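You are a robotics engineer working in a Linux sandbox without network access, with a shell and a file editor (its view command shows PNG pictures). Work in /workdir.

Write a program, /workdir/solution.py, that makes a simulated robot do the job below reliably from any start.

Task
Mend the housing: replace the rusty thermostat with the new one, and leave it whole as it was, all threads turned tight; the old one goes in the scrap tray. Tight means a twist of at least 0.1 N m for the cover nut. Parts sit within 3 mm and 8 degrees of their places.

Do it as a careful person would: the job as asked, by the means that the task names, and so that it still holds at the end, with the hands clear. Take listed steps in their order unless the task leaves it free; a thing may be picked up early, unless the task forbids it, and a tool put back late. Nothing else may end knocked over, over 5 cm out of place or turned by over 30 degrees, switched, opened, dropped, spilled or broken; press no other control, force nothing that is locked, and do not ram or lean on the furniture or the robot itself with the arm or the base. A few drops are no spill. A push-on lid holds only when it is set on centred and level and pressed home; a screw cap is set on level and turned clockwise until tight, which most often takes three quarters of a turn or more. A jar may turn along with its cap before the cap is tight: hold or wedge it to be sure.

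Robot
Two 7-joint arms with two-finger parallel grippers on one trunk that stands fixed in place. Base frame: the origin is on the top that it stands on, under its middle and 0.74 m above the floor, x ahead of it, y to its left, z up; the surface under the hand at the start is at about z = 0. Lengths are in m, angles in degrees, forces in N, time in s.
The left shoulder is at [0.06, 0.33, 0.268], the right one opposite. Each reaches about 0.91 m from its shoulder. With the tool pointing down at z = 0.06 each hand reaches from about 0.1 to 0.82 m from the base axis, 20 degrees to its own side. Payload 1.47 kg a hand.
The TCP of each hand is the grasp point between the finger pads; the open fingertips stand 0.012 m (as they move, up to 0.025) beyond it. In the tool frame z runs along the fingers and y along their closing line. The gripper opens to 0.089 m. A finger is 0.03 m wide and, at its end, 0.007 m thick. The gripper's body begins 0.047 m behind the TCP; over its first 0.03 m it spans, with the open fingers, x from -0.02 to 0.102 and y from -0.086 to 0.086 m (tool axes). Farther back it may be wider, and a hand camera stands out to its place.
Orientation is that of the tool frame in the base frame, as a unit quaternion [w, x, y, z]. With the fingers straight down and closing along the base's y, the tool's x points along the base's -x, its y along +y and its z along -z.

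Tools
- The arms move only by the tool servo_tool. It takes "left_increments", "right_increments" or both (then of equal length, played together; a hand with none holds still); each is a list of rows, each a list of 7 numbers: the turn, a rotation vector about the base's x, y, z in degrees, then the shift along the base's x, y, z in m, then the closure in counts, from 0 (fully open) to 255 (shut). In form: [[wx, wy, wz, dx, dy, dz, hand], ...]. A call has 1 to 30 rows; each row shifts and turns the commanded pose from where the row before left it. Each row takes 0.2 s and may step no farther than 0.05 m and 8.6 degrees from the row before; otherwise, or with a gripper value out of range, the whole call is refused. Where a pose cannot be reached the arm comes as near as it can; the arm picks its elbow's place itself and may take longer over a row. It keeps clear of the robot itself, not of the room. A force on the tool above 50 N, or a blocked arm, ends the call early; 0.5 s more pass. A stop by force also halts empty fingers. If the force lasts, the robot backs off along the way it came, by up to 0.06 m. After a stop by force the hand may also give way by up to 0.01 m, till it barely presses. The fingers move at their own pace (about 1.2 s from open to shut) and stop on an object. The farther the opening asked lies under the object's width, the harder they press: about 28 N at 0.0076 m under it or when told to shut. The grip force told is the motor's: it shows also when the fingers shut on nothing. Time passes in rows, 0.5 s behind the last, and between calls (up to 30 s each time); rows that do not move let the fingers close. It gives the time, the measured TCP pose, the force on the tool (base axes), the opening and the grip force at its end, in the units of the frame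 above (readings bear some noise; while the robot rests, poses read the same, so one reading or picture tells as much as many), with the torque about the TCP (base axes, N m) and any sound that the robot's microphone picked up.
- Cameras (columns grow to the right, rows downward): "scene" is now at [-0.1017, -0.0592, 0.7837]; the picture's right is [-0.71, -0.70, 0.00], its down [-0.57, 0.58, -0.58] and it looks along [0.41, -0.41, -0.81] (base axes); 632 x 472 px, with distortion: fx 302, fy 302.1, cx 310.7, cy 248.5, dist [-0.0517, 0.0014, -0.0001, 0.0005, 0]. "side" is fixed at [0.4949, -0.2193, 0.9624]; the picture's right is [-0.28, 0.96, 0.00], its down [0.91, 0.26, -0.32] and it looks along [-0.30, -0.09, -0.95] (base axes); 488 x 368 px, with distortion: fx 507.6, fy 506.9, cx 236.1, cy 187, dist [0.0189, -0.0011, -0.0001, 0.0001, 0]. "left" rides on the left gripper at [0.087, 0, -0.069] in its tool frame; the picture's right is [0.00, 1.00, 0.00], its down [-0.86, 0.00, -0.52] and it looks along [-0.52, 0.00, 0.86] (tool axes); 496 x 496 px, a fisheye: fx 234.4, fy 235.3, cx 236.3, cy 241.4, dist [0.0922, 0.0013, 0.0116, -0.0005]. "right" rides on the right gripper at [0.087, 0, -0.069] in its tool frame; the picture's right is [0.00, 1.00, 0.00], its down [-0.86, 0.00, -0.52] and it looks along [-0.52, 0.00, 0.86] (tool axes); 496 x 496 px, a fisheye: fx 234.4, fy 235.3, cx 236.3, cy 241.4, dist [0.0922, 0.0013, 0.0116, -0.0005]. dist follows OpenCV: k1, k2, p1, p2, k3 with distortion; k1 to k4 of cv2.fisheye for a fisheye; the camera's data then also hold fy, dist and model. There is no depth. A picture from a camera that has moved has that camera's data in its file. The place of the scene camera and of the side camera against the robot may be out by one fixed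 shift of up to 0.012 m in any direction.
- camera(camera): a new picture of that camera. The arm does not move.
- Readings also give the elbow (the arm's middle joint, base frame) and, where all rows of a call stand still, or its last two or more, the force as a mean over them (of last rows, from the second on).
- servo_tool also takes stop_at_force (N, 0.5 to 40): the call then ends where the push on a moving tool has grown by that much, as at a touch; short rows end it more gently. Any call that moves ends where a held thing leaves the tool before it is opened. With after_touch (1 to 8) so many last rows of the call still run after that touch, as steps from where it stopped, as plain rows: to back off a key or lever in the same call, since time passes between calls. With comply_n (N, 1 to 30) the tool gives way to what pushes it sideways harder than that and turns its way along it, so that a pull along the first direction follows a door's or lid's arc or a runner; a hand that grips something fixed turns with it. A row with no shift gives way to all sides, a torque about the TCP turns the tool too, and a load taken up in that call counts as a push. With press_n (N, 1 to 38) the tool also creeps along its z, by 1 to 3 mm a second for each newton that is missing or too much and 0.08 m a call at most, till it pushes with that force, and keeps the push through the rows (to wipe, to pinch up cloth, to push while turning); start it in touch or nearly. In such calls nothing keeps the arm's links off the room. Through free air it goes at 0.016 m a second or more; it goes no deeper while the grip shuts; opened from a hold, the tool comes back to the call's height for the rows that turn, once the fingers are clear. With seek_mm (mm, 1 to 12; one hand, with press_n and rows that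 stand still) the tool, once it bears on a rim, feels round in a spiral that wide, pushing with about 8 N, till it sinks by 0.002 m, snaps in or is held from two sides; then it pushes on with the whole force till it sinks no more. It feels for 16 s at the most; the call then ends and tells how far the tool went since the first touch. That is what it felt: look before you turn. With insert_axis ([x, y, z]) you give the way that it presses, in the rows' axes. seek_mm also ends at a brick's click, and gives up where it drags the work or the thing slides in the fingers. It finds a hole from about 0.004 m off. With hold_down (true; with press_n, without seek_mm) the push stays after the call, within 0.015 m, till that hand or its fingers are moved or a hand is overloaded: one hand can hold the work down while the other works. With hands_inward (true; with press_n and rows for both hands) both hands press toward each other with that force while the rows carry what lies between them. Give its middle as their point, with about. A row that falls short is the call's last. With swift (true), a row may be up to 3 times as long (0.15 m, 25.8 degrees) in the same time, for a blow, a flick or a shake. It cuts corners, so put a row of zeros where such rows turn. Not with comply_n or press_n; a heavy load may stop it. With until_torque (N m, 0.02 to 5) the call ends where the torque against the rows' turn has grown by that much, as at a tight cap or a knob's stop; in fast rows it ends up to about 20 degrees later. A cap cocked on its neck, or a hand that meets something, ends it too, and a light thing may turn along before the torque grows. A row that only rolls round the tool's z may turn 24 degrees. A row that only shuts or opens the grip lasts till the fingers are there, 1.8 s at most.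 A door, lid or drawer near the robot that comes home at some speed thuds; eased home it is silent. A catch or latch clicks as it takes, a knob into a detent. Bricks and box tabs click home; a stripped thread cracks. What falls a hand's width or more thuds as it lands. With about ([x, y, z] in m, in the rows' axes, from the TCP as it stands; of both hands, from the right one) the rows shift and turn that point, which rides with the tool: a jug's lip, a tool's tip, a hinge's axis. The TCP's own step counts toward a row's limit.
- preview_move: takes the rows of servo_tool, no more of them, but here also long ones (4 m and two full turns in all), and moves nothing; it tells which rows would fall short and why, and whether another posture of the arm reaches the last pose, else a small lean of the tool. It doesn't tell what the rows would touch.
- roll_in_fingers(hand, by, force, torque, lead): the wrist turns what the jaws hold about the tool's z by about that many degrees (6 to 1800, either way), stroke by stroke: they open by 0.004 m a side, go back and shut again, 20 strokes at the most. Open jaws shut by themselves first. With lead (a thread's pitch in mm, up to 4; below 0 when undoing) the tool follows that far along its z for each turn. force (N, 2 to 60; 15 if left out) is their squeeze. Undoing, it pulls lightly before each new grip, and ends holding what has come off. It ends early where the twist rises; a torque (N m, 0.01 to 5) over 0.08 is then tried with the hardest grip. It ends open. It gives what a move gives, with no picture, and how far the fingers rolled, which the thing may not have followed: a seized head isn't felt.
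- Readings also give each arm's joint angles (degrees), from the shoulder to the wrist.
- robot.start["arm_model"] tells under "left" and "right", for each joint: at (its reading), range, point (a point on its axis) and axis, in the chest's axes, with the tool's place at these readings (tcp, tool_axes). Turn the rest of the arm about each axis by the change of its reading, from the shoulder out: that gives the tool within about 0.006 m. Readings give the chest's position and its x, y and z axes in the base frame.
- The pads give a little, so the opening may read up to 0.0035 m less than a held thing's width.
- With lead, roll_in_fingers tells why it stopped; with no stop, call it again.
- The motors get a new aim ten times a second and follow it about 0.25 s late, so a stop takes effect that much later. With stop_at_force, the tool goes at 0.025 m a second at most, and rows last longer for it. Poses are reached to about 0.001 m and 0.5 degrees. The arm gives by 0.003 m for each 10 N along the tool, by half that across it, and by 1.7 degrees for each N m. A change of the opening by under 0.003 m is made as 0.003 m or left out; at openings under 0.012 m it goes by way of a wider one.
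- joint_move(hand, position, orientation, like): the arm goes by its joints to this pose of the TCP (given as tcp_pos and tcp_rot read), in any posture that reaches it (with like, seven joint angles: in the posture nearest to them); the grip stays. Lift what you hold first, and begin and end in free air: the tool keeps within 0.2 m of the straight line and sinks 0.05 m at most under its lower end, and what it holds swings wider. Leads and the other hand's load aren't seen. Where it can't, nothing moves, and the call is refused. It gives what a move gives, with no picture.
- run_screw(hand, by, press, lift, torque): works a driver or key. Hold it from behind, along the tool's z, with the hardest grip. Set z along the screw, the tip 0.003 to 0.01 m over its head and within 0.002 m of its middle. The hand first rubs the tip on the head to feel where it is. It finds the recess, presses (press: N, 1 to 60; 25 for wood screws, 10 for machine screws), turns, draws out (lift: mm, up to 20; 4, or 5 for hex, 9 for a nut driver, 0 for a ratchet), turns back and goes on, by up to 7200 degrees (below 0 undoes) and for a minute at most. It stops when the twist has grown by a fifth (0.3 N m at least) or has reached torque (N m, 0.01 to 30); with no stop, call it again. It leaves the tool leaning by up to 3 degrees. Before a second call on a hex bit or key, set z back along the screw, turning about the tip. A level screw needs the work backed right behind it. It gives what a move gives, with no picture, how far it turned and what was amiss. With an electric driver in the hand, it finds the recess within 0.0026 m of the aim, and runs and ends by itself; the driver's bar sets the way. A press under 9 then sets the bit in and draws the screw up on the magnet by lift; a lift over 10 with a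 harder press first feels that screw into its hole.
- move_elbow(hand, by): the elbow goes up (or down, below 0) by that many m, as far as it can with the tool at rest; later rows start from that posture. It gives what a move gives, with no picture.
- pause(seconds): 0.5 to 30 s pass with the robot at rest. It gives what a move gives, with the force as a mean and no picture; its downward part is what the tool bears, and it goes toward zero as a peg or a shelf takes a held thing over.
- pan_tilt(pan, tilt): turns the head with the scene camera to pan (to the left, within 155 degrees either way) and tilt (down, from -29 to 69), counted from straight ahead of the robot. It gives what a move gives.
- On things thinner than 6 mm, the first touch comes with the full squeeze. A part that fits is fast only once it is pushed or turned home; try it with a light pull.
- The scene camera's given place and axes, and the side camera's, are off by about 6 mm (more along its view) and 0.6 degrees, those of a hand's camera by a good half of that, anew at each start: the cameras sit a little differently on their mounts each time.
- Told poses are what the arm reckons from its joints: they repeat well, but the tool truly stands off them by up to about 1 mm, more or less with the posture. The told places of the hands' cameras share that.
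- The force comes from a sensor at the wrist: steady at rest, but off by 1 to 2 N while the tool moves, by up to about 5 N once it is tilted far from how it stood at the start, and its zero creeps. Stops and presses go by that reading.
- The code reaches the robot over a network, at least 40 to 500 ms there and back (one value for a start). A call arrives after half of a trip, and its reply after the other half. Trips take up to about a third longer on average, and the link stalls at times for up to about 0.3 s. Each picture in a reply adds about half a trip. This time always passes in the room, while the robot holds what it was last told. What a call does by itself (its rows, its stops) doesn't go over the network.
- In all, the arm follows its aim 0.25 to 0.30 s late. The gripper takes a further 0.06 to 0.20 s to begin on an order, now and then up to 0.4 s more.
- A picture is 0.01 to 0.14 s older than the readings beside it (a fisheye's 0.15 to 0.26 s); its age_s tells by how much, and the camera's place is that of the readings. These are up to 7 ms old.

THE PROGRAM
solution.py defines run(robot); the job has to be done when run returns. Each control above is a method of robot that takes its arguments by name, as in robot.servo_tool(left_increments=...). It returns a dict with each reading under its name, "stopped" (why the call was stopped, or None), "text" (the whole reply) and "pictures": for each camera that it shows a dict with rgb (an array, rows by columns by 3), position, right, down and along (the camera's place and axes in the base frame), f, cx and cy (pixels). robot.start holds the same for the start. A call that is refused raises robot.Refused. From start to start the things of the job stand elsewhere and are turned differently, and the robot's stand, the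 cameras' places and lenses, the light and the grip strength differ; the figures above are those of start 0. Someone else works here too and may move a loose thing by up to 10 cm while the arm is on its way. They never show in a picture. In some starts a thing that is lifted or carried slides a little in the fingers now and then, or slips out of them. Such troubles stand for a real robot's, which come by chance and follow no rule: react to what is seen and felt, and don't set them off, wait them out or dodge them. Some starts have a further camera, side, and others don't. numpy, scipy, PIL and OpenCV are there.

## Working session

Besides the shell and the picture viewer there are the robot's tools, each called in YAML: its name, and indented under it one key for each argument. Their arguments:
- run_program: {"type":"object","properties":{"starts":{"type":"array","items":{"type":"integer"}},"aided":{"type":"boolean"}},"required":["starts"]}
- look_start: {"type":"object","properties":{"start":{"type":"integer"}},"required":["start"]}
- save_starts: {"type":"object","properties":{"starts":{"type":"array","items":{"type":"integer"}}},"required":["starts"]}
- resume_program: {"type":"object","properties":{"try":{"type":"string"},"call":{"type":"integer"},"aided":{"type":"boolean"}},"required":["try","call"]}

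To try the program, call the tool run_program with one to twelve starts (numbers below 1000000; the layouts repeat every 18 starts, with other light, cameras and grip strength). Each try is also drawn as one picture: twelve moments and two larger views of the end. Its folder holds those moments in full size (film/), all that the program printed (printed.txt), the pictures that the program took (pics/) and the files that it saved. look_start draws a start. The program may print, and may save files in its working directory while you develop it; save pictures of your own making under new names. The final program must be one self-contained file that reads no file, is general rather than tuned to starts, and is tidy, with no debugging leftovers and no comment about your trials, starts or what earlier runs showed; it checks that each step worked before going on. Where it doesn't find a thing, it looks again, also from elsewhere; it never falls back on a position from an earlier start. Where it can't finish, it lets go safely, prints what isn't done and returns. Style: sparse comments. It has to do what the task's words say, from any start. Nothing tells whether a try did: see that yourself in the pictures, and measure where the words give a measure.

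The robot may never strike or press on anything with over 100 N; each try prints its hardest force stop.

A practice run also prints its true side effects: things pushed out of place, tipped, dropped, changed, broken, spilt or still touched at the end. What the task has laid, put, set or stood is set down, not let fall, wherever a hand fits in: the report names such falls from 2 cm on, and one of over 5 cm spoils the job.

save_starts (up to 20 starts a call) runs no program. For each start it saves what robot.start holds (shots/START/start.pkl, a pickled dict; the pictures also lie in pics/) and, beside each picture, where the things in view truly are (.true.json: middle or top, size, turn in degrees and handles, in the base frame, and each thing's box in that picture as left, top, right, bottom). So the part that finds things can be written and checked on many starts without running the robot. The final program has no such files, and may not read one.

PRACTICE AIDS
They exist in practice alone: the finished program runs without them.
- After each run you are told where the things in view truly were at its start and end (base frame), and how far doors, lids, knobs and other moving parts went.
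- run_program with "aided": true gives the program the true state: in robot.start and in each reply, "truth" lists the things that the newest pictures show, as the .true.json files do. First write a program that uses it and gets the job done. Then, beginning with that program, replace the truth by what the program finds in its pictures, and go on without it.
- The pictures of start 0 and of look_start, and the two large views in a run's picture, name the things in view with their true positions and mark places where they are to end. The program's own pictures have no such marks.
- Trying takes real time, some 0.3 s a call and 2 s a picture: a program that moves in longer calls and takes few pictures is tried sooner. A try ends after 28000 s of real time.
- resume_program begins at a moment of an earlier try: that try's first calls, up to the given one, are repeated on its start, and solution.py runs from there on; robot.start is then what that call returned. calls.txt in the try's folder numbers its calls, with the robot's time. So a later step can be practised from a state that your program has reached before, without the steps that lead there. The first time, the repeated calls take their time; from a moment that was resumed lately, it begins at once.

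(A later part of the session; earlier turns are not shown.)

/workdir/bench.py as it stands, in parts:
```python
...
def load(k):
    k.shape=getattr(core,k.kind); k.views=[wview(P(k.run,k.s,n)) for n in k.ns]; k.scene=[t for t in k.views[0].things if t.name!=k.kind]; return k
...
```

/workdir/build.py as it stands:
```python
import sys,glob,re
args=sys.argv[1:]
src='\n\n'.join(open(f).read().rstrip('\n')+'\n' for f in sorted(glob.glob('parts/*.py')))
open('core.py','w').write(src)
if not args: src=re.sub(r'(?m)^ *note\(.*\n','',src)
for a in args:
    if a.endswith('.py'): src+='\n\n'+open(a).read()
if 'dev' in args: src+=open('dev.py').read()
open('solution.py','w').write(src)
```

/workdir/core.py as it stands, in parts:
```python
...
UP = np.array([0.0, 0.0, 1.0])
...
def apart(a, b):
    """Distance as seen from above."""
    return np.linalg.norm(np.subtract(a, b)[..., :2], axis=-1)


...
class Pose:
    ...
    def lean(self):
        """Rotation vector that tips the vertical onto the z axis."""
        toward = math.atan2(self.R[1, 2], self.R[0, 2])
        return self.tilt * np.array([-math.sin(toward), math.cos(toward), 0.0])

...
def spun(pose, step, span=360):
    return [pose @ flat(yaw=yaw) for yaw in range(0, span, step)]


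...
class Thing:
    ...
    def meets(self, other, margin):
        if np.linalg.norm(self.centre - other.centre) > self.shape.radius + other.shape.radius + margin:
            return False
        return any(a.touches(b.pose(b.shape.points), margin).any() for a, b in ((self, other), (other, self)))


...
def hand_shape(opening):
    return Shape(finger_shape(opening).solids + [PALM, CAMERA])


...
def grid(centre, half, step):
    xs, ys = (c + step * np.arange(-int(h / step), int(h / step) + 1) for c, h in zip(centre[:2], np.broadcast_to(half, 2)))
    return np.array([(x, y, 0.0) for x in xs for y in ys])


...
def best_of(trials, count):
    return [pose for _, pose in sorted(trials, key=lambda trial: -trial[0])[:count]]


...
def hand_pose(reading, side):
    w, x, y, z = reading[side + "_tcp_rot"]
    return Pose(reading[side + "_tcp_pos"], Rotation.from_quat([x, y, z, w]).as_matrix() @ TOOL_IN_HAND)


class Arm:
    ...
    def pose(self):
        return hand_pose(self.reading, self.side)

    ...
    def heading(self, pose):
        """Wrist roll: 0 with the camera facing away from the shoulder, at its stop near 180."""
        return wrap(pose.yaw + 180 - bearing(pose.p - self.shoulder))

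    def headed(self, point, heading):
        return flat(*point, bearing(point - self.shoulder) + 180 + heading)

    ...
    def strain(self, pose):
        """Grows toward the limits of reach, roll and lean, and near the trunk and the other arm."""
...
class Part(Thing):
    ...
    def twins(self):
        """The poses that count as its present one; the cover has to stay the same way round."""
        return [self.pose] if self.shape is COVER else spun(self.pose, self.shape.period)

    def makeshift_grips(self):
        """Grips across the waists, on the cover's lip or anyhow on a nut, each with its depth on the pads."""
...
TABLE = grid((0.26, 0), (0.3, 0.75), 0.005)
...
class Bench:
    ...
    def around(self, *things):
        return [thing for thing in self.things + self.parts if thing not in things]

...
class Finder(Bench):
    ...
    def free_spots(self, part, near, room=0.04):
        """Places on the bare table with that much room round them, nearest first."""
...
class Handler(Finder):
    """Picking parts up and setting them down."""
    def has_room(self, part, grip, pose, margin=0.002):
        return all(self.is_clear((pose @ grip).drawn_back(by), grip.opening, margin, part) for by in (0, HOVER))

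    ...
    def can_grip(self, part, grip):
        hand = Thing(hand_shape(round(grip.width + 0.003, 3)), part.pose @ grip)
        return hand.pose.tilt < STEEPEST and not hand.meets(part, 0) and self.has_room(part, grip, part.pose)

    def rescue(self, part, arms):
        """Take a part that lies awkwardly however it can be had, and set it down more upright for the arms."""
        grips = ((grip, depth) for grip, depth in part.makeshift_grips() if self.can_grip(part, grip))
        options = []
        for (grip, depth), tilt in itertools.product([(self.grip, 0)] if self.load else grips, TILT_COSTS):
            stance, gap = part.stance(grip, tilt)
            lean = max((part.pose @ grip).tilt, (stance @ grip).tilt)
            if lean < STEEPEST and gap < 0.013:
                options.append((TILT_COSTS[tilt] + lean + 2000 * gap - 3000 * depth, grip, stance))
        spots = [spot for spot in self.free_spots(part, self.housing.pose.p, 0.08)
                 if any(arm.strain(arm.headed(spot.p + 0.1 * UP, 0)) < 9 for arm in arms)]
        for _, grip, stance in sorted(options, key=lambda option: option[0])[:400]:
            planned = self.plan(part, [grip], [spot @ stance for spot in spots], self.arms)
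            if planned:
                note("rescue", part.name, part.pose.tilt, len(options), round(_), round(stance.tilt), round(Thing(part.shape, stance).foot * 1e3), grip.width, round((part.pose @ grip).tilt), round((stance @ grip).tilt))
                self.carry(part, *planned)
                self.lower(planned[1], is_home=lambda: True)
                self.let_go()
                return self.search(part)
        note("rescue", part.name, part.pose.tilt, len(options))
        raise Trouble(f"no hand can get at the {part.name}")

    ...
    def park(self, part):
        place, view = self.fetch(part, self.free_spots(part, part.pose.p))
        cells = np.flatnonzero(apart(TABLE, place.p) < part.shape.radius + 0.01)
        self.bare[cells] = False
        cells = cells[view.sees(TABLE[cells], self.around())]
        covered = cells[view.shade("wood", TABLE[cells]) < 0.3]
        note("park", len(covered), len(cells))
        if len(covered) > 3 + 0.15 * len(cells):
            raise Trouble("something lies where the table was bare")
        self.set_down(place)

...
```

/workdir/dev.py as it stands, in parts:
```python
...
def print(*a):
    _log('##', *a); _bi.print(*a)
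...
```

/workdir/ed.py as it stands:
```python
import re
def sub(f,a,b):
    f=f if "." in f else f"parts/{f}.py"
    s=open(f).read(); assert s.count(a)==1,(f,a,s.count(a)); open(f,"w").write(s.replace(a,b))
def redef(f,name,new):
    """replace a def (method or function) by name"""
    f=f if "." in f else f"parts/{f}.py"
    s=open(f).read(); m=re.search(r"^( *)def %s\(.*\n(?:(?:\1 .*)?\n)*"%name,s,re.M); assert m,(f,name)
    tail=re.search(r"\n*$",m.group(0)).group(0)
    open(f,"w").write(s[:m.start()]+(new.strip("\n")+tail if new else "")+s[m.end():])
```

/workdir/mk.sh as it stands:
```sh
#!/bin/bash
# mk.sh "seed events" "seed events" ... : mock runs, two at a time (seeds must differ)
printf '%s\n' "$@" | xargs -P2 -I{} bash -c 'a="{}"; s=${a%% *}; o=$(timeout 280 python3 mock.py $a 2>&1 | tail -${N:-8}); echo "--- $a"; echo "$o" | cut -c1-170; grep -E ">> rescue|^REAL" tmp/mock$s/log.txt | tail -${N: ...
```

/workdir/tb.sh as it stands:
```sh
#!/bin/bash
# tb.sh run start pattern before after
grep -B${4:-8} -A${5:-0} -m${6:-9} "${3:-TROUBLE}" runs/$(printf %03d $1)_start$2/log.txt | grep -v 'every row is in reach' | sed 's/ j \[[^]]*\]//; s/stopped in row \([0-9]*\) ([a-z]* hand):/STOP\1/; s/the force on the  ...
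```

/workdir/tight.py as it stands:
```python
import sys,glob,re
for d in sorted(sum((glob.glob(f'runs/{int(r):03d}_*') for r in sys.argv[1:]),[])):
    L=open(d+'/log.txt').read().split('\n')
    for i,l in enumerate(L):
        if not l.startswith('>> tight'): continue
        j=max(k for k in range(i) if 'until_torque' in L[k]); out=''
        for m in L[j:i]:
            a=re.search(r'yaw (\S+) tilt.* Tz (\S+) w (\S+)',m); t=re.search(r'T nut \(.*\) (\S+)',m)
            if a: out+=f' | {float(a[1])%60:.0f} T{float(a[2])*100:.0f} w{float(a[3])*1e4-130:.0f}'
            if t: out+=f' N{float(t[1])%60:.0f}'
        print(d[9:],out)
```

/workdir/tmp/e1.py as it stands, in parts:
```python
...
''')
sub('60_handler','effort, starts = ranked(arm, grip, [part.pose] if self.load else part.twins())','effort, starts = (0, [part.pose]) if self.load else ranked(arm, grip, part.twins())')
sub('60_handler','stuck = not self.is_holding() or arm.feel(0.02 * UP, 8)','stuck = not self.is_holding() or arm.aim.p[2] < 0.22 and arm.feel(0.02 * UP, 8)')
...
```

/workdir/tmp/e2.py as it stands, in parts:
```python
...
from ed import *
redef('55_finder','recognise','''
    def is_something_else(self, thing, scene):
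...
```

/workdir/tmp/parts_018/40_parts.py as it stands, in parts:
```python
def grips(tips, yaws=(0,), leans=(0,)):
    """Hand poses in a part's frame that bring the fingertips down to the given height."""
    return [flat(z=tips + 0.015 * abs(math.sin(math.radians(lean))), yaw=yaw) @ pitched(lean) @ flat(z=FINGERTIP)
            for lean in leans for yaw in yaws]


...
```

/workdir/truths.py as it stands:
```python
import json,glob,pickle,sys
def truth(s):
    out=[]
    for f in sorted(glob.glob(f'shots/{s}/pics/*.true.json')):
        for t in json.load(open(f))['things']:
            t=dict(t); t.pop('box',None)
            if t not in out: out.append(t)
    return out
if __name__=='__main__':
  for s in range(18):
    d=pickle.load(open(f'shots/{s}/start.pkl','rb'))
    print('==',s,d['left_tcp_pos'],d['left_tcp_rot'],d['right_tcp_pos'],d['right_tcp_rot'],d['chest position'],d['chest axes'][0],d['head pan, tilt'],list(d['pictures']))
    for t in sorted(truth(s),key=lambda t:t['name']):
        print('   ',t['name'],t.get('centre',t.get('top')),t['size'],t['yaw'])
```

```bash
cd /workdir && grep -A12 "EVENT" tmp/mock15/log.txt | grep "T nut" | head -2; python3 - <<'EOF'
import glob,pickle,numpy as np
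from core import *
from truths import truth
print([ (t['centre'],t['yaw']) for t in truth(15) if 'leaflet' in t['name']])
out=[]
for f in sorted(glob.glob('runs/02[3-7]*/p*.pkl')):
    d=pickle.load(open(f,'rb')); s=d['side']; P=hand_pose(d['state'],s)
    if P.tilt<30: continue
    sh=np.array([.06,.33 if s=='left' else -.33,0]); r=apart(P(.25*UP),sh); st=(apart(P.p,sh)-r)/.25
    if st>.5: out.append((round(st,2),f[5:8]+f[14:-4],round(r,2),round(P.p[2],2),round(P.tilt),round(d['state'][s+'_joint angles'][5]),round(d['state'][s+'_elbow'][2],2)))
for o in sorted(out): print(*o)
EOF
```

```text
      T nut (0.29, -0.0683, 0.0064) 60 0
[([0.487, -0.063, 0.133], -75.0)]
0.5 023119/p461 0.19 0.08 31 19 0.53
0.51 027138/p721 0.24 0.08 44 -18 0.5
0.52 023110/p279 0.26 0.08 31 -17 0.56
0.52 02546/p340 0.32 0.12 50 35 0.56
0.52 027145/p528 0.23 0.06 48 36 0.56
0.54 027145/p535 0.26 0.08 45 29 0.56
0.55 027145/p491 0.23 0.07 40 19 0.56
0.57 023115/p466 0.4 0.09 35 -13 0.53
0.57 025126/p703 0.24 0.09 41 16 0.57
0.58 025126/p711 0.27 0.1 41 15 0.56
0.59 025124/p408 0.33 0.08 45 20 0.55
0.59 025124/p417 0.36 0.09 45 17 0.55
0.75 024128/p911 0.44 0.08 50 -34 0.42
0.75 027142/p400 0.43 0.12 50 -29 0.5
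0.76 027135/p398 0.48 0.08 60 -24 0.38
0.87 027139/p350 0.37 0.08 61 36 0.51
```

```bash
cd /workdir && sed -n 640,652p tmp/mock15/log.txt | cut -c1-150; cat tmp/resc4.py; cat wv.py | head -40
```

```text
489 camera left
490 preview left ok
491 servo l n9 g0  t 656.2 [0.2941, -0.069, 0.1094] yaw -29.6 tilt 0.0 F [0, 0, 0] Tz 0 w 0.0888 0 j [] 
492 pause l  {'seconds': 0.5} t 656.7 [0.2941, -0.069, 0.1094] yaw -29.6 tilt 0.0 F [0, 0, 0] Tz 0 w 0.0888 0 j [] 
493 camera left
>> recognise nut [290.08 -68.39   6.21] 0.725 0.601
>> STEP put a nut back on and turn it tight
494 preview left ok
495 preview left ok
>> rescue nut 0.725 62
>> TROUBLE no hand can get at the nut
## Trying to put a nut back on and turn it tight: no hand can get at the nut
496 pause l  {'seconds': 0.5} t 657.6 [0.2941, -0.069, 0.1094] yaw -29.6 tilt 0.0 F [0, 0, 0] Tz 0 w 0.0888 0 j [] 
import sys; sys.path.insert(0,'/workdir'); sys.path.insert(0,'/workdir/tmp')
from parks import *
import re
def stuck(runs):
  for run in runs:
    for s in starts(run):
        seen=set()
        lines=open(f'runs/{run:03d}_start{s}/log.txt').read().split('\n')
        for i,l in enumerate(lines):
            if m:=re.match(r'>> rescue (\w+)\D* (\S+) \d+$',l):
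                n=next((int(x.split()[0]) for x in lines[i:] if ' camera' in x),None)
                if m[1] not in seen and n: seen.add(m[1]); yield run,s,n,{'rusty':'OLD'}.get(m[1],m[1].upper()),float(m[2])
def two(a):
    run,s,n,kind,tilt=a; v=wview(P(run,s,n)); j=world(run,s); ims=[]
    me=min(v.get(kind),key=lambda t:abs(t.pose.tilt-tilt))
    j.things=[t for t in v.things if t is not me]+POSTS; j.housing=j.things[0]
    p=Part(kind,me.shape,me.pose,False); j.parts=[p]; H=[]; t0=time.time()
    def carry(part,grip,place): H.append(Thing(finger_shape(round(grip.opening,3)),p.pose@grip)); raise Done
    j.carry=carry
    try: j.rescue(p,j.arms)
    except (Done,Trouble) as e: print(a,p.centre.round(3),repr(e)[:7],LOG[-1][3:],round(time.time()-t0),flush=True)
    fs=[f for f in allp(run,s) if num(f)<n][-2:]
    return np.hstack([cv2.resize(overlay(wview(f),[p],p.centre,70,1),(200,200)) for f in fs])
if __name__=='__main__':
    with Pool(2) as p: ims=p.map(two,list(stuck(map(int,sys.argv[1:]))),1)
    ims+=[ims[0]*0]*(-len(ims)%3); cv2.imwrite('tmp/a.png',np.vstack([np.hstack(ims[i:i+3]) for i in range(0,len(ims),3)]))
from data import *
from dims import overlay
from mont import mont
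import core
def wview(f):
    """view with the mount and world known to the program when it was taken"""
    d=rec(f); w=d['world']; v=view(d,Pose(*w['mount']))
    v.things=[Thing(getattr(core,n),Pose(p,R)) for n,p,R,l in w['things']]
    for t,(n,p,R,l) in zip(v.things,w['things']): t.name=n; t.held=l
    v.get=lambda n:[t for t in v.things if t.name==n]
    return v
def P(run,s,n): return f'runs/{run:03d}_start{s}/p{n:03d}.pkl'
def allp(run,s): return sorted(glob.glob(f'runs/{run:03d}_start{s}/p*.pkl'),key=lambda f:int(f.split('/p')[-1][:-4]))
```

```bash
cd /workdir && cat > tmp/dbg.py <<'EOF'
_resc = Handler.rescue
def _r(self, part, arms):
    gs=[g for g,d in part.makeshift_grips() if self.can_grip(part,g)]
    sp=self.free_spots(part, self.housing.pose.p, 0.08)
    ok=[s for s in sp if any(arm.strain(arm.headed(s.p + 0.1 * UP, 0)) < 9 for arm in arms)]
    print('DBG',[a.side for a in arms],len(gs),len(sp),len(ok),[s.p[:2].round(2).tolist() for s in sp[::12]][:12])
    for g in gs[::3]:
        h=part.pose@g; print(round(h.yaw),h.lean.round(),[round(a.strain(h),1) for a in self.arms],[round(a.heading(h)) for a in self.arms])
    for p in part.twins():
        h=p@part.grips[0]; print('twin',round(h.yaw),self.has_room(part,part.grips[0],p),[round(a.strain(h),1) for a in self.arms],[ i for i,t in enumerate(self.around(part)) if Thing(hand_shape(.024),h).meets(t,.002)])
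    raise SystemExit
Handler.rescue=_r
EOF
python3 build.py tmp/dbg.py dev; python3 mock.py 15 move3 | tail -32
```

```text
Trying to put a nut back on and turn it tight: the fingers did not get hold of the nut
DBG ['left'] 19 360 0 [[0.17, 0.21], [0.14, 0.21], [0.38, -0.33], [0.17, 0.24], [0.2, -0.39], [0.23, -0.39], [0.35, -0.36], [0.26, -0.39], [0.29, -0.39], [0.38, -0.36], [0.32, -0.39], [0.2, 0.27]]
150 [2. 5. 0.] [np.float64(3.1), np.float64(2.6)] [29, -76]
-170 [-1.  5.  0.] [np.float64(3.2), np.float64(2.3)] [69, -37]
170 [-1. -4.  0.] [np.float64(2.7), np.float64(2.4)] [50, -57]
-170 [ 0. -4.  0.] [np.float64(2.9), np.float64(2.3)] [70, -38]
-150 [ 2. -4.  0.] [np.float64(3.5), np.float64(2.3)] [89, -18]
-180 [ 0. -0.  0.] [np.float64(2.5), np.float64(1.8)] [59, -47]
-150 [ 0. -0.  0.] [np.float64(3.0), np.float64(1.7)] [88, -18]
twin 121 False [np.float64(2.4), np.float64(3.5)] [0, 7, 10]
twin -179 False [np.float64(2.5), np.float64(1.9)] [0]
twin -119 False [np.float64(5.0), np.float64(1.9)] [0, 7, 10]
twin -59 False [inf, np.float64(2.3)] [0, 7, 10]
twin 1 False [np.float64(5.1), np.float64(5.8)] [0, 7, 10]
twin 61 False [np.float64(2.9), np.float64(11.8)] [0, 7, 10]
```

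```bash
cd /workdir && cat > tmp/e3.py <<'EOF'
import sys; sys.path.insert(0,'/workdir')
from ed import *
redef('55_finder','free_spots','''
    def free_spots(self, part, near, arms, room=0.04):
        """Places on the bare table for those arms: near the point, and with that much room if it can be had."""
        taken = np.vstack([TABLE[~self.bare]] + [thing.pose(thing.shape.points) for thing in self.around(part)])
        spots = grid((0.26, 0), (0.24, 0.66), 0.03)
        rooms = KDTree(taken[:, :2]).query(spots[:, :2])[0]
        rated = [(10 * min(free, room) - apart(spot, near), Pose(spot)) for spot, free in zip(spots, rooms)
                 if free > max(0.04, part.shape.radius + 0.015)
                 and any(arm.strain(arm.headed(spot + 0.1 * UP, 0)) < 9 for arm in arms)]
        return [pose for spot in best_of(rated, 30) for pose in spun(spot, 30)]
''')
sub('60_handler','''        spots = [spot for spot in self.free_spots(part, self.housing.pose.p, 0.08)
                 if any(arm.strain(arm.headed(spot.p + 0.1 * UP, 0)) < 9 for arm in arms)]
''','''        spots = self.free_spots(part, self.housing.pose.p, arms, 0.08)
''')
sub('60_handler','self.free_spots(part, part.pose.p))','self.free_spots(part, part.pose.p, [self.arm] if self.load else self.arms))')
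EOF
python3 tmp/e3.py; python3 build.py dev; N=4 ./mk.sh "15 move3" "27 drop3:2" "33 move2 drop5:1" "41 drop1:1 drop4:2"
```

```text
--- 15 move3
Trying to put a nut back on and turn it tight: the fingers did not get hold of the nut
The thermostat is replaced and the housing is closed tight.
MOCK 15 ['move3'] OK t 811
REAL 41 CPU 41 MB 442
--- 27 drop3:2
Trying to take the cover off: the held thing left the tool
The thermostat is replaced and the housing is closed tight.
MOCK 27 ['drop3:2'] OK t 782
REAL 69 CPU 68 MB 342
--- 33 move2 drop5:1
Trying to seat the new thermostat: the fingers met something at the new thermostat
Trying to seat the new thermostat: the held thing left the tool
The thermostat is replaced and the housing is closed tight.
MOCK 33 ['move2', 'drop5:1'] OK t 917
>> rescue new thermostat 65.746 1394 2 0 0 0.053 31 35
REAL 101 CPU 98 MB 367
--- 41 drop1:1 drop4:2
Trying to take a nut off: the held thing left the tool
Trying to put the rusty thermostat in the scrap tray: the held thing left the tool
The thermostat is replaced and the housing is closed tight.
MOCK 41 ['drop1:1', 'drop4:2'] OK t 1033
>> rescue rusty thermostat 124.804 2094 64 35 6 0.031 44 50
>> rescue rusty thermostat 65.972 1191 2 0 0 0.053 34 35
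>> rescue nut 94.051 264 63 35 5 0.014 29 30
REAL 132 CPU 129 MB 469
```

```bash
cd /workdir && cp -r parts tmp/parts_028 && python3 build.py dev
```

```text
(no output)
```

run_program:
  starts: [204,205,206,207,208,209,210,211,212,213,214,215]
  aided: false

```text
start 204: the program ran to its end; ended at 1048 s after 634 calls; force stops 0; side effects: none; picture: runs/028_start204/film.png
truly, at the start (base frame, m): new thermostat middle [0.187, 0.172, 0.025], turned 99.0 degrees; outlet cover middle [0.26, -0.02, 0.093], turned -90.0 degrees; cover nut middle [0.26, 0.028, 0.099], turned -90.0 degrees; cover nut middle [0.26, -0.068, 0.099], turned -90.0 degrees; rusty thermostat middle [0.26, -0.02, 0.057], turned -90.0 degrees; stat scrap top [0.128, -0.111, 0.004], turned -64.0 degrees; thermostat housing leaflet middle [0.495, -0.036, 0.133], turned -95.0 degrees; flange nut middle [0.257, 0.401, 0.007], turned -90.0 degrees; scrap tray middle [0.128, -0.111, 0.018], turned -64.0 degrees; flange nut middle [0.207, 0.401, 0.007], turned -90.0 degrees; flange nut middle [0.257, 0.447, 0.007], turned -90.0 degrees
truly, at the end (base frame, m): new thermostat middle [0.26, -0.02, 0.057], turned 91.0 degrees; outlet cover middle [0.26, -0.02, 0.093], turned -90.0 degrees; cover nut middle [0.26, 0.028, 0.099], turned 83.0 degrees; cover nut middle [0.26, -0.068, 0.099], turned 84.0 degrees; rusty thermostat middle [0.129, -0.111, 0.028], turned -34.0 degrees; stat scrap top [0.128, -0.111, 0.004], turned -64.0 degrees; blue banded camshaft middle [0.319, 0.52, 0.033], turned -90.0 degrees; red banded camshaft middle [0.383, 0.52, 0.033], turned -90.0 degrees; bearing bridge middle [0.257, 0.563, 0.009], turned 0.0 degrees; bearing bridge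 middle [0.207, 0.563, 0.009], turned 0.0 degrees; flange nut middle [0.257, 0.447, 0.007], turned -90.0 degrees; flange nut middle [0.207, 0.447, 0.007], turned -90.0 degrees; flange nut middle [0.257, 0.401, 0.007], turned -90.0 degrees; flange nut middle [0.207, 0.401, 0.007], turned -90.0 degrees
Trying to take the cover off: the cover did not come up
The thermostat is replaced and the housing is closed tight.

start 205: the program ran to its end; ended at 1056 s after 611 calls; force stops 0; side effects: none; picture: runs/028_start205/film.png
truly, at the start (base frame, m): new thermostat middle [0.341, 0.035, 0.024], turned -23.0 degrees; outlet cover middle [0.26, -0.02, 0.093], turned -90.0 degrees; cover nut middle [0.26, 0.028, 0.099], turned -90.0 degrees; cover nut middle [0.26, -0.068, 0.099], turned -90.0 degrees; rusty thermostat middle [0.26, -0.02, 0.057], turned -90.0 degrees; stat scrap top [0.124, -0.16, 0.004], turned -85.0 degrees; thermostat housing leaflet middle [0.509, 0.075, 0.133], turned -95.0 degrees
truly, at the end (base frame, m): new thermostat middle [0.26, -0.02, 0.057], turned -89.0 degrees; outlet cover middle [0.261, -0.02, 0.093], turned -90.0 degrees; cover nut middle [0.26, 0.028, 0.099], turned 79.0 degrees; cover nut middle [0.26, -0.068, 0.099], turned 145.0 degrees; rusty thermostat middle [0.125, -0.159, 0.028], turned -25.0 degrees; stat scrap top [0.124, -0.16, 0.004], turned -85.0 degrees; blue banded camshaft middle [0.319, 0.52, 0.033], turned -90.0 degrees; red banded camshaft middle [0.383, 0.52, 0.033], turned -90.0 degrees; bearing bridge middle [0.257, 0.563, 0.009], turned 0.0 degrees; bearing bridge middle [0.207, 0.563, 0.009], turned 0.0 degrees; flange nut middle [0.257, 0.447, 0.007], turned -90.0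 degrees; flange nut middle [0.207, 0.447, 0.007], turned -90.0 degrees; flange nut middle [0.257, 0.401, 0.007], turned -90.0 degrees; flange nut middle [0.207, 0.401, 0.007], turned -90.0 degrees
Trying to put a nut back on and turn it tight: the fingers did not get hold of the nut
The thermostat is replaced and the housing is closed tight.

start 206: the program ran to its end; ended at 916 s after 611 calls; force stops 0; side effects: none; picture: runs/028_start206/film.png
truly, at the start (base frame, m): new thermostat middle [0.174, 0.139, 0.024], turned -71.0 degrees; outlet cover middle [0.26, -0.02, 0.093], turned -90.0 degrees; cover nut middle [0.26, 0.028, 0.099], turned -90.0 degrees; cover nut middle [0.26, -0.068, 0.099], turned -90.0 degrees; rusty thermostat middle [0.26, -0.02, 0.057], turned -90.0 degrees; stat scrap top [0.151, -0.185, 0.004], turned -116.0 degrees; thermostat housing leaflet middle [0.547, -0.127, 0.133], turned -90.0 degrees; scrap tray middle [0.151, -0.185, 0.018], turned -116.0 degrees
truly, at the end (base frame, m): new thermostat middle [0.26, -0.02, 0.057], turned -90.0 degrees; outlet cover middle [0.261, -0.019, 0.093], turned -90.0 degrees; cover nut middle [0.26, 0.028, 0.099], turned 19.0 degrees; cover nut middle [0.26, -0.068, 0.099], turned 59.0 degrees; rusty thermostat middle [0.152, -0.183, 0.028], turned -26.0 degrees; stat scrap top [0.151, -0.185, 0.004], turned -116.0 degrees; blue banded camshaft middle [0.319, 0.52, 0.033], turned -90.0 degrees; red banded camshaft middle [0.383, 0.52, 0.033], turned -90.0 degrees; bearing bridge middle [0.257, 0.563, 0.009], turned 0.0 degrees; bearing bridge middle [0.207, 0.563, 0.009], turned 0.0 degrees; flange nut middle [0.257, 0.447, 0.007], turned -90.0 degrees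; flange nut middle [0.207, 0.447, 0.007], turned -90.0 degrees; flange nut middle [0.257, 0.401, 0.007], turned -90.0 degrees; flange nut middle [0.207, 0.401, 0.007], turned -90.0 degrees
Trying to put a nut back on and turn it tight: the fingers did not get hold of the nut
The thermostat is replaced and the housing is closed tight.

start 207: the program ran to its end; ended at 2200 s after 2126 calls; force stops 0; side effects: none; picture: runs/028_start207/film.png
truly, at the start (base frame, m): new thermostat middle [0.14, 0.054, 0.025], turned 125.0 degrees; outlet cover middle [0.21, -0.07, 0.093], turned -90.0 degrees; cover nut middle [0.21, -0.022, 0.099], turned -90.0 degrees; cover nut middle [0.21, -0.118, 0.099], turned -90.0 degrees; stat scrap top [0.071, -0.155, 0.004], turned -92.0 degrees; thermostat housing leaflet middle [0.44, 0.036, 0.133], turned -83.0 degrees
truly, at the end (base frame, m): new thermostat middle [0.21, -0.069, 0.057], turned 90.0 degrees; outlet cover middle [0.21, -0.07, 0.093], turned -90.0 degrees; cover nut middle [0.21, -0.022, 0.099], turned 81.0 degrees; cover nut middle [0.21, -0.118, 0.099], turned 85.0 degrees; rusty thermostat middle [0.071, -0.155, 0.028], turned -32.0 degrees; stat scrap top [0.071, -0.155, 0.004], turned -92.0 degrees; blue banded camshaft middle [0.269, 0.47, 0.033], turned -90.0 degrees; red banded camshaft middle [0.333, 0.47, 0.033], turned -90.0 degrees; bearing bridge middle [0.207, 0.513, 0.009], turned 0.0 degrees; bearing bridge middle [0.157, 0.513, 0.009], turned 0.0 degrees; flange nut middle [0.207, 0.397, 0.007], turned -90.0 degrees; flange nut middle [0.157, 0.397, 0.007], turned -90.0 degrees; flange nut middle [0.207, 0.351, 0.007], turned -90.0 degrees
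Trying to seat the new thermostat: stopped in row 8 (right hand): the held thing left the tool; the commanded pose is now the measured one
Trying to seat the new thermostat: the fingers met something at the new thermostat
Trying to seat the new thermostat: the fingers met something at the new thermostat
Trying to seat the new thermostat: the hand has no room at the new thermostat
Trying to seat the new thermostat: the fingers met something at the new thermostat
Trying to seat the new thermostat: the hand has no room at the new thermostat
Trying to seat the new thermostat: the fingers met something at the new thermostat
Trying to seat the new thermostat: no hand can get at the new thermostat
Trying to seat the new thermostat: no hand can get at the new thermostat
Trying to seat the new thermostat: no hand can get at the new thermostat
The thermostat is replaced and the housing is closed tight.

start 208: the program ran to its end; ended at 1234 s after 619 calls; force stops 0; side effects: none; picture: runs/028_start208/film.png
truly, at the start (base frame, m): new thermostat middle [0.085, 0.103, 0.024], turned 95.0 degrees; outlet cover middle [0.26, -0.02, 0.093], turned -90.0 degrees; cover nut middle [0.26, 0.028, 0.099], turned -90.0 degrees; cover nut middle [0.26, -0.068, 0.099], turned -90.0 degrees; stat scrap top [0.154, -0.164, 0.004], turned -60.0 degrees; thermostat housing leaflet middle [0.448, -0.044, 0.133], turned -101.0 degrees; scrap tray middle [0.154, -0.164, 0.018], turned -60.0 degrees; flange nut middle [0.257, 0.401, 0.007], turned -90.0 degrees; flange nut middle [0.207, 0.401, 0.007], turned -90.0 degrees
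truly, at the end (base frame, m): new thermostat middle [0.261, -0.02, 0.057], turned 90.0 degrees; outlet cover middle [0.26, -0.019, 0.093], turned -90.0 degrees; cover nut middle [0.26, 0.028, 0.099], turned 0.0 degrees; cover nut middle [0.26, -0.068, 0.099], turned 82.0 degrees; rusty thermostat middle [0.154, -0.165, 0.028], turned -30.0 degrees; stat scrap top [0.154, -0.164, 0.004], turned -60.0 degrees; blue banded camshaft middle [0.319, 0.52, 0.033], turned -90.0 degrees; red banded camshaft middle [0.383, 0.52, 0.033], turned -90.0 degrees; bearing bridge middle [0.257, 0.563, 0.009], turned 0.0 degrees; bearing bridge middle [0.207, 0.563, 0.009], turned 0.0 degrees; flange nut middle [0.257, 0.447, 0.007], turned -90.0 degrees; flange nut middle [0.207, 0.447, 0.007], turned -90.0 degrees; flange nut middle [0.257, 0.401, 0.007], turned -90.0 degrees; flange nut middle [0.207, 0.401, 0.007], turned -90.0 degrees
Trying to seat the new thermostat: the new thermostat did not come up
The thermostat is replaced and the housing is closed tight.

start 209: the program ran to its end; ended at 950 s after 633 calls; force stops 0; side effects: none; picture: runs/028_start209/film.png
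truly, at the start (base frame, m): new thermostat middle [0.106, -0.067, 0.024], turned -155.0 degrees; outlet cover middle [0.26, -0.02, 0.093], turned -90.0 degrees; cover nut middle [0.26, 0.028, 0.099], turned -90.0 degrees; cover nut middle [0.26, -0.068, 0.099], turned -90.0 degrees; rusty thermostat middle [0.26, -0.02, 0.057], turned -90.0 degrees; stat scrap top [0.227, -0.217, 0.004], turned -91.0 degrees; thermostat housing leaflet middle [0.491, 0.009, 0.133], turned -101.0 degrees; scrap tray middle [0.227, -0.217, 0.018], turned -91.0 degrees; flange nut middle [0.257, 0.401, 0.007], turned -90.0 degrees
truly, at the end (base frame, m): new thermostat middle [0.261, -0.02, 0.057], turned -91.0 degrees; outlet cover middle [0.261, -0.019, 0.093], turned -90.0 degrees; cover nut middle [0.26, 0.028, 0.099], turned 80.0 degrees; cover nut middle [0.26, -0.068, 0.099], turned 85.0 degrees; rusty thermostat middle [0.225, -0.216, 0.028], turned -62.0 degrees; stat scrap top [0.227, -0.217, 0.004], turned -91.0 degrees; blue banded camshaft middle [0.319, 0.52, 0.033], turned -90.0 degrees; red banded camshaft middle [0.383, 0.52, 0.033], turned -90.0 degrees; bearing bridge middle [0.257, 0.563, 0.009], turned 0.0 degrees; bearing bridge middle [0.207, 0.563, 0.009], turned 0.0 degrees; flange nut middle [0.257, 0.447, 0.007], turned -90.0 degrees; flange nut middle [0.207, 0.447, 0.007], turned -90.0 degrees; flange nut middle [0.257, 0.401, 0.007], turned -90.0 degrees; flange nut middle [0.207, 0.401, 0.007], turned -90.0 degrees
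Trying to put a nut back on and turn it tight: the nut is not where it was
The thermostat is replaced and the housing is closed tight.

start 210: the program ran to its end; ended at 1132 s after 584 calls; force stops 0; side effects: none; picture: runs/028_start210/film.png
truly, at the start (base frame, m): new thermostat middle [0.181, 0.153, 0.025], turned 17.0 degrees; outlet cover middle [0.26, -0.02, 0.093], turned -90.0 degrees; cover nut middle [0.26, 0.028, 0.099], turned -90.0 degrees; cover nut middle [0.26, -0.068, 0.099], turned -90.0 degrees; stat scrap top [0.238, -0.226, 0.004], turned -105.0 degrees; thermostat housing leaflet middle [0.52, -0.08, 0.133], turned -72.0 degrees; scrap tray middle [0.238, -0.226, 0.018], turned -105.0 degrees; flange nut middle [0.257, 0.401, 0.007], turned -90.0 degrees; flange nut middle [0.207, 0.401, 0.007], turned -90.0 degrees; flange nut middle [0.257, 0.447, 0.007], turned -90.0 degrees
truly, at the end (base frame, m): new thermostat middle [0.26, -0.02, 0.057], turned 90.0 degrees; outlet cover middle [0.26, -0.02, 0.093], turned -90.0 degrees; cover nut middle [0.26, 0.028, 0.099], turned 80.0 degrees; cover nut middle [0.26, -0.068, 0.099], turned -10.0 degrees; rusty thermostat middle [0.238, -0.226, 0.028], turned -75.0 degrees; stat scrap top [0.238, -0.226, 0.004], turned -105.0 degrees; blue banded camshaft middle [0.319, 0.52, 0.033], turned -90.0 degrees; red banded camshaft middle [0.383, 0.52, 0.033], turned -90.0 degrees; bearing bridge middle [0.257, 0.563, 0.009], turned 0.0 degrees; bearing bridge middle [0.207, 0.563, 0.009], turned 0.0 degrees; flange nut middle [0.257, 0.447, 0.007], turned -90.0 degrees; flange nut middle [0.257, 0.401, 0.007], turned -90.0 degrees; flange nut middle [0.207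, 0.401, 0.007], turned -90.0 degrees
The thermostat is replaced and the housing is closed tight.

start 211: the program ran to its end; ended at 924 s after 616 calls; force stops 1, the hardest at 50 N; side effects: none; picture: runs/028_start211/film.png
truly, at the start (base frame, m): new thermostat middle [0.287, 0.098, 0.025], turned -26.0 degrees; outlet cover middle [0.26, -0.12, 0.093], turned -90.0 degrees; cover nut middle [0.26, -0.072, 0.099], turned -90.0 degrees; cover nut middle [0.26, -0.168, 0.099], turned -90.0 degrees; stat scrap top [0.27, -0.344, 0.004], turned -95.0 degrees; thermostat housing leaflet middle [0.558, -0.155, 0.133], turned -84.0 degrees; scrap tray middle [0.27, -0.344, 0.018], turned -95.0 degrees
truly, at the end (base frame, m): new thermostat middle [0.26, -0.12, 0.057], turned -91.0 degrees; outlet cover middle [0.26, -0.12, 0.093], turned -90.0 degrees; cover nut middle [0.26, -0.072, 0.099], turned 81.0 degrees; cover nut middle [0.26, -0.168, 0.099], turned -95.0 degrees; rusty thermostat middle [0.267, -0.343, 0.028], turned -95.0 degrees; stat scrap top [0.27, -0.344, 0.004], turned -95.0 degrees; blue banded camshaft middle [0.319, 0.42, 0.033], turned -90.0 degrees; red banded camshaft middle [0.383, 0.42, 0.033], turned -90.0 degrees; bearing bridge middle [0.257, 0.463, 0.009], turned 0.0 degrees; bearing bridge middle [0.207, 0.463, 0.009], turned 0.0 degrees; scrap tray middle [0.27, -0.344, 0.018], turned -95.0 degrees; flange nut middle [0.257, 0.347, 0.007], turned -90.0 degrees
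Trying to put a nut back on and turn it tight: the fingers did not get hold of the nut
The thermostat is replaced and the housing is closed tight.

start 212: the program ran to its end; ended at 1085 s after 718 calls; force stops 0; side effects: none; picture: runs/028_start212/film.png
truly, at the start (base frame, m): new thermostat middle [0.076, -0.174, 0.024], turned -43.0 degrees; outlet cover middle [0.21, -0.17, 0.093], turned -90.0 degrees; cover nut middle [0.21, -0.122, 0.099], turned -90.0 degrees; cover nut middle [0.21, -0.218, 0.099], turned -90.0 degrees; rusty thermostat middle [0.21, -0.17, 0.057], turned -90.0 degrees; stat scrap top [0.207, -0.366, 0.004], turned -122.0 degrees; thermostat housing leaflet middle [0.521, -0.216, 0.133], turned -87.0 degrees; scrap tray middle [0.207, -0.366, 0.018], turned -122.0 degrees
truly, at the end (base frame, m): new thermostat middle [0.211, -0.17, 0.057], turned -91.0 degrees; outlet cover middle [0.21, -0.17, 0.093], turned -90.0 degrees; cover nut middle [0.21, -0.122, 0.099], turned 82.0 degrees; cover nut middle [0.21, -0.218, 0.099], turned 83.0 degrees; rusty thermostat middle [0.207, -0.366, 0.028], turned -91.0 degrees; stat scrap top [0.207, -0.366, 0.004], turned -122.0 degrees; blue banded camshaft middle [0.269, 0.37, 0.033], turned -90.0 degrees; red banded camshaft middle [0.333, 0.37, 0.033], turned -90.0 degrees; bearing bridge middle [0.207, 0.413, 0.009], turned 0.0 degrees; bearing bridge middle [0.157, 0.413, 0.009], turned 0.0 degrees; scrap tray middle [0.207, -0.366, 0.018], turned -122.0 degrees
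Trying to put the cover back on: the cover is not where it was
The thermostat is replaced and the housing is closed tight.

start 213: the program ran to its end; ended at 1234 s after 782 calls; force stops 0; side effects: none; picture: runs/028_start213/film.png
truly, at the start (base frame, m): new thermostat middle [0.093, -0.097, 0.024], turned -141.0 degrees; outlet cover middle [0.21, -0.07, 0.093], turned -90.0 degrees; cover nut middle [0.21, -0.022, 0.099], turned -90.0 degrees; cover nut middle [0.21, -0.118, 0.099], turned -90.0 degrees; stat scrap top [0.236, -0.244, 0.004], turned -92.0 degrees; thermostat housing leaflet middle [0.487, -0.063, 0.133], turned -75.0 degrees; scrap tray middle [0.236, -0.244, 0.018], turned -92.0 degrees
truly, at the end (base frame, m): new thermostat middle [0.21, -0.07, 0.057], turned 90.0 degrees; outlet cover middle [0.21, -0.07, 0.093], turned -90.0 degrees; cover nut middle [0.21, -0.022, 0.099], turned 82.0 degrees; cover nut middle [0.21, -0.118, 0.099], turned 83.0 degrees; rusty thermostat middle [0.235, -0.244, 0.028], turned -152.0 degrees; stat scrap top [0.236, -0.244, 0.004], turned -92.0 degrees; blue banded camshaft middle [0.269, 0.47, 0.033], turned -90.0 degrees; red banded camshaft middle [0.333, 0.47, 0.033], turned -90.0 degrees; flange nut middle [0.207, 0.397, 0.007], turned -90.0 degrees; flange nut middle [0.207, 0.351, 0.007], turned -90.0 degrees
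Trying to seat the new thermostat: the fingers did not get hold of the new thermostat
Trying to put the cover back on: the cover was sliding out of the fingers
The thermostat is replaced and the housing is closed tight.

start 214: the program ran to its end; ended at 1102 s after 614 calls; force stops 0; side effects: none; picture: runs/028_start214/film.png
truly, at the start (base frame, m): new thermostat middle [0.273, 0.091, 0.025], turned -96.0 degrees; outlet cover middle [0.26, -0.02, 0.093], turned -90.0 degrees; cover nut middle [0.26, 0.028, 0.099], turned -90.0 degrees; cover nut middle [0.26, -0.068, 0.099], turned -90.0 degrees; rusty thermostat middle [0.26, -0.02, 0.057], turned -90.0 degrees; stat scrap top [0.134, -0.134, 0.004], turned -98.0 degrees; thermostat housing leaflet middle [0.47, 0.008, 0.133], turned -107.0 degrees; scrap tray middle [0.134, -0.134, 0.018], turned -98.0 degrees; flange nut middle [0.257, 0.401, 0.007], turned -90.0 degrees
truly, at the end (base frame, m): new thermostat middle [0.26, -0.02, 0.057], turned 92.0 degrees; outlet cover middle [0.26, -0.02, 0.093], turned -90.0 degrees; cover nut middle [0.26, 0.028, 0.099], turned 82.0 degrees; cover nut middle [0.26, -0.068, 0.099], turned 83.0 degrees; rusty thermostat middle [0.134, -0.133, 0.028], turned -38.0 degrees; stat scrap top [0.134, -0.134, 0.004], turned -98.0 degrees; blue banded camshaft middle [0.319, 0.52, 0.033], turned -90.0 degrees; red banded camshaft middle [0.383, 0.52, 0.033], turned -90.0 degrees; bearing bridge middle [0.257, 0.563, 0.009], turned 0.0 degrees; bearing bridge middle [0.207, 0.563, 0.009], turned 0.0 degrees; flange nut middle [0.257, 0.447, 0.007], turned -90.0 degrees; flange nut middle [0.207, 0.447, 0.007], turned -90.0 degrees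; flange nut middle [0.257, 0.401, 0.007], turned -90.0 degrees; flange nut middle [0.207, 0.401, 0.007], turned -90.0 degrees
Trying to seat the new thermostat: the hand has no room at the new thermostat
The thermostat is replaced and the housing is closed tight.

start 215: the program ran to its end; ended at 941 s after 562 calls; force stops 0; side effects: none; picture: runs/028_start215/film.png
truly, at the start (base frame, m): new thermostat middle [0.346, 0.059, 0.024], turned -95.0 degrees; outlet cover middle [0.26, -0.02, 0.093], turned -90.0 degrees; cover nut middle [0.26, 0.028, 0.099], turned -90.0 degrees; cover nut middle [0.26, -0.068, 0.099], turned -90.0 degrees; rusty thermostat middle [0.26, -0.02, 0.057], turned -90.0 degrees; stat scrap top [0.149, -0.172, 0.004], turned -60.0 degrees; thermostat housing leaflet middle [0.529, -0.111, 0.133], turned -82.0 degrees
truly, at the end (base frame, m): new thermostat middle [0.261, -0.02, 0.057], turned -90.0 degrees; outlet cover middle [0.26, -0.019, 0.093], turned -90.0 degrees; cover nut middle [0.26, 0.028, 0.099], turned 19.0 degrees; cover nut middle [0.26, -0.068, 0.099], turned 84.0 degrees; rusty thermostat middle [0.149, -0.172, 0.028], turned -30.0 degrees; stat scrap top [0.149, -0.172, 0.004], turned -60.0 degrees; blue banded camshaft middle [0.319, 0.52, 0.033], turned -90.0 degrees; red banded camshaft middle [0.383, 0.52, 0.033], turned -90.0 degrees; bearing bridge middle [0.257, 0.563, 0.009], turned 0.0 degrees; bearing bridge middle [0.207, 0.563, 0.009], turned 0.0 degrees; flange nut middle [0.257, 0.447, 0.007], turned -90.0 degrees; flange nut middle [0.207, 0.447, 0.007], turned -90.0 degrees; flange nut middle [0.257, 0.401, 0.007], turned -90.0 degrees; flange nut middle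 [0.207, 0.401, 0.007], turned -90.0 degrees
The thermostat is replaced and the housing is closed tight.
```

```bash
cd /workdir; python3 tight.py 28 | head -40; ./tb.sh 28 211 "passed its limit" 10 6 1
```

```text
start204  | 59 T-15 w1 | 57 T16 w1 | 56 T20 w1 | 54 T18 w1 | 52 T23 w1
start204  | 2 T-9 w-1 | 0 T11 w1 | 58 T16 w1 | 56 T12 w1 | 54 T16 w1 | 52 T21 w1 | 50 T25 w1
start205  | 1 T-9 w2 | 59 T6 w2 | 57 T16 w2 | 56 T14 w2 | 54 T19 w2 | 52 T22 w2
start205  | 57 T4 w2 | 56 T8 w2 | 54 T9 w2 | 52 T17 w2 | 50 T18 w2 | 48 T19 w2 | 46 T20 w2
start206  | 34 T-9 w2 | 32 T14 w2 | 31 T15 w2 | 28 T24 w2 | 27 T24 w2
start206  | 57 T-10 w2 | 56 T12 w2 | 54 T14 w2 | 52 T13 w2 | 50 T17 w2 | 48 T19 w2 | 46 T23 w2
start207  | 60 T-7 w-3 | 58 T15 w2 | 56 T19 w2 | 54 T23 w2 | 52 T26 w2
start207  | 60 T-8 w2 | 58 T13 w2 | 56 T16 w2 | 54 T17 w2 | 52 T21 w2 | 51 T17 w2 | 49 T26 w2 | 46 T25 w5
start208  | 0 T-2 w3 | 59 T8 w-1 | 57 T14 w3 | 55 T16 w3 | 53 T17 w3 | 51 T27 w3 | 49 T29 w3
start208  | 38 T-8 w-1 | 37 T12 w3 | 35 T15 w3 | 33 T13 w3 | 31 T22 w3 | 29 T16 w3 | 27 T20 w3
start209  | 0 T-6 w1 | 59 T18 w1 | 57 T16 w1 | 55 T24 w1 | 53 T29 w1
start209  | 58 T-8 w-2 | 57 T16 w1 | 54 T15 w1 | 52 T20 w1 | 51 T21 w1 | 49 T24 w1 | 47 T29 w1
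start210  | 24 T-11 w3 | 23 T15 w-3 | 21 T20 w3 | 18 T19 w3
start210  | 54 T-15 w3 | 53 T14 w3 | 51 T14 w3 | 49 T19 w3 | 47 T23 w3
start211  | 2 T1 w2 | 0 T15 w-1 | 58 T17 w2 | 56 T15 w2 | 55 T23 w2 | 53 T25 w2
start211  | 60 T0 w-1 | 58 T15 w-1 | 56 T18 w2 | 54 T21 w2 | 52 T25 w2 | 50 T22 w2 | 48 T30 w2
start212  | 1 T0 w-2 | 60 T14 w-2 | 58 T16 w2 | 56 T17 w2 | 54 T20 w2 | 52 T22 w2 | 50 T27 w2
start212  | 0 T-6 w-2 | 59 T14 w2 | 56 T16 w2 | 54 T14 w2 | 53 T21 w2 | 51 T24 w2 | 49 T29 w2
start213  | 59 T2 w-1 | 58 T13 w2 | 56 T14 w2 | 54 T15 w2 | 52 T24 w2 | 50 T26 w2
start213  | 0 T5 w2 | 58 T13 w2 | 57 T14 w2 | 55 T18 w2 | 53 T19 w2 | 51 T23 w2 | 49 T26 w2
start214  | 1 T-3 w3 | 60 T12 w-3 | 58 T8 w3 | 56 T20 w3 | 54 T21 w3 | 52 T25 w3 | 50 T24 w3
start214  | 60 T-7 w-3 | 59 T13 w3 | 57 T17 w3 | 55 T19 w3 | 53 T17 w3 | 51 T25 w3 | 49 T23 w3
start215  | 0 T-12 w2 | 59 T9 w-3 | 57 T15 w2 | 55 T16 w2 | 53 T17 w2 | 51 T28 w2 | 49 T29 w5
start215  | 55 T-13 w2 | 53 T10 w2 | 51 T14 w2 | 49 T16 w2 | 48 T26 w2 | 46 T26 w2
102 servo r n1 g255  t 171.2 [0.2592, -0.1679, 0.1271] yaw 120.4 tilt 0.3 F [1.9, 1.9, 0.2] Tz 0.03 w 0.0129 28.0 
103 pause r   t 172.3 [0.2592, -0.1679, 0.1271] yaw 120.4 tilt 0.3 F [1.9, 1.7, 0.1] Tz 0.03 w 0.0129 28.0 
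104 servo r n8 g255  t 174.6 [0.2596, -0.1684, 0.1277] yaw -59.7 tilt 0.1 F [3.1, 1.0, 1.3] Tz -0.01 w 0.0132 28.4 
105 servo r n10 g255 {sf5} t 176.1 [0.2596, -0.1683, 0.1277] yaw -59.5 tilt 0.2 F [0.5, 0.9, 0.4] Tz 0.02 w 0.0132 27.4 STOP4 force
106 servo r n1 g255  t 176.9 [0.2596, -0.1684, 0.1277] yaw -59.6 tilt 0.1 F [4.0, 0.1, 0.8] Tz 0.03 w 0.0132 28.4 
107 servo r n1 g186  t 178.1 [0.258, -0.1686, 0.1267] yaw -59.6 tilt 0.1 F [-0.1, 0.2, 0.2] Tz 0.03 w 0.0244 0.0 
108 servo r n8 g186  t 180.3 [0.2586, -0.1686, 0.1278] yaw 120.2 tilt 0.0 F [0.0, 0.2, 0.3] Tz 0.02 w 0.0244 0.1 
109 servo r n1 g255  t 181.7 [0.2592, -0.168, 0.1269] yaw 120.3 tilt 0.1 F [2.1, 1.7, 0.1] Tz 0.03 w 0.0129 28.1 
110 pause r   t 182.7 [0.2592, -0.168, 0.1269] yaw 120.3 tilt 0.1 F [2.2, 1.8, 0.2] Tz 0.03 w 0.0129 27.4 
111 servo r n8 g255  t 185.1 [0.2592, -0.1684, 0.1283] yaw -59.3 tilt 0.2 F [1.9, 2.5, 0.3] Tz 0.03 w 0.0129 27.7 
112 servo r n10 g255 {sf5} t 187.0 [0.2596, -0.168, 0.1306] yaw -59.6 tilt 0.3 F [-1.2, 0.4, 0.3] Tz 0.01 w 0.0132 28.2 stops so far: 1, the hardest at 50 N | STOP7 the force 
113 servo r n1 g255  t 187.8 [0.2598, -0.1678, 0.1291] yaw -59.6 tilt 0.4 F [-0.8, 0.0, 1.5] Tz 0.02 w 0.0132 27.8 stops so far: 1, the hardest at 50 N
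114 servo r n1 g186  t 188.9 [0.2597, -0.1678, 0.129] yaw -59.6 tilt 0.4 F [-0.1, 0.3, 0.4] Tz 0.02 w 0.0244 0.1 stops so far: 1, the hardest at 50 N
115 servo r n8 g186  t 191.2 [0.2594, -0.1682, 0.1282] yaw 120.3 tilt 0.3 F [-0.1, 0.1, 0.2] Tz 0.02 w 0.0244 0.0 stops so far: 1, the hardest at 50 N
116 servo r n1 g255  t 192.6 [0.2595, -0.1683, 0.1285] yaw 120.3 tilt 0.3 F [-0.1, 0.1, 0.4] Tz 0.03 w 0.0129 28.2 stops so far: 1, the hardest at 50 N
117 pause r   t 193.6 [0.2595, -0.1683, 0.1285] yaw 120.3 tilt 0.3 F [0.0, 0.2, 0.4] Tz 0.03 w 0.0129 28.1 stops so far: 1, the hardest at 50 N
118 servo r n8 g255  t 195.8 [0.2592, -0.168, 0.129] yaw -59.5 tilt 0.3 F [-0.1, 0.3, 0.3] Tz 0.02 w 0.0129 27.2 stops so far: 1, the hardest at 50 N
```

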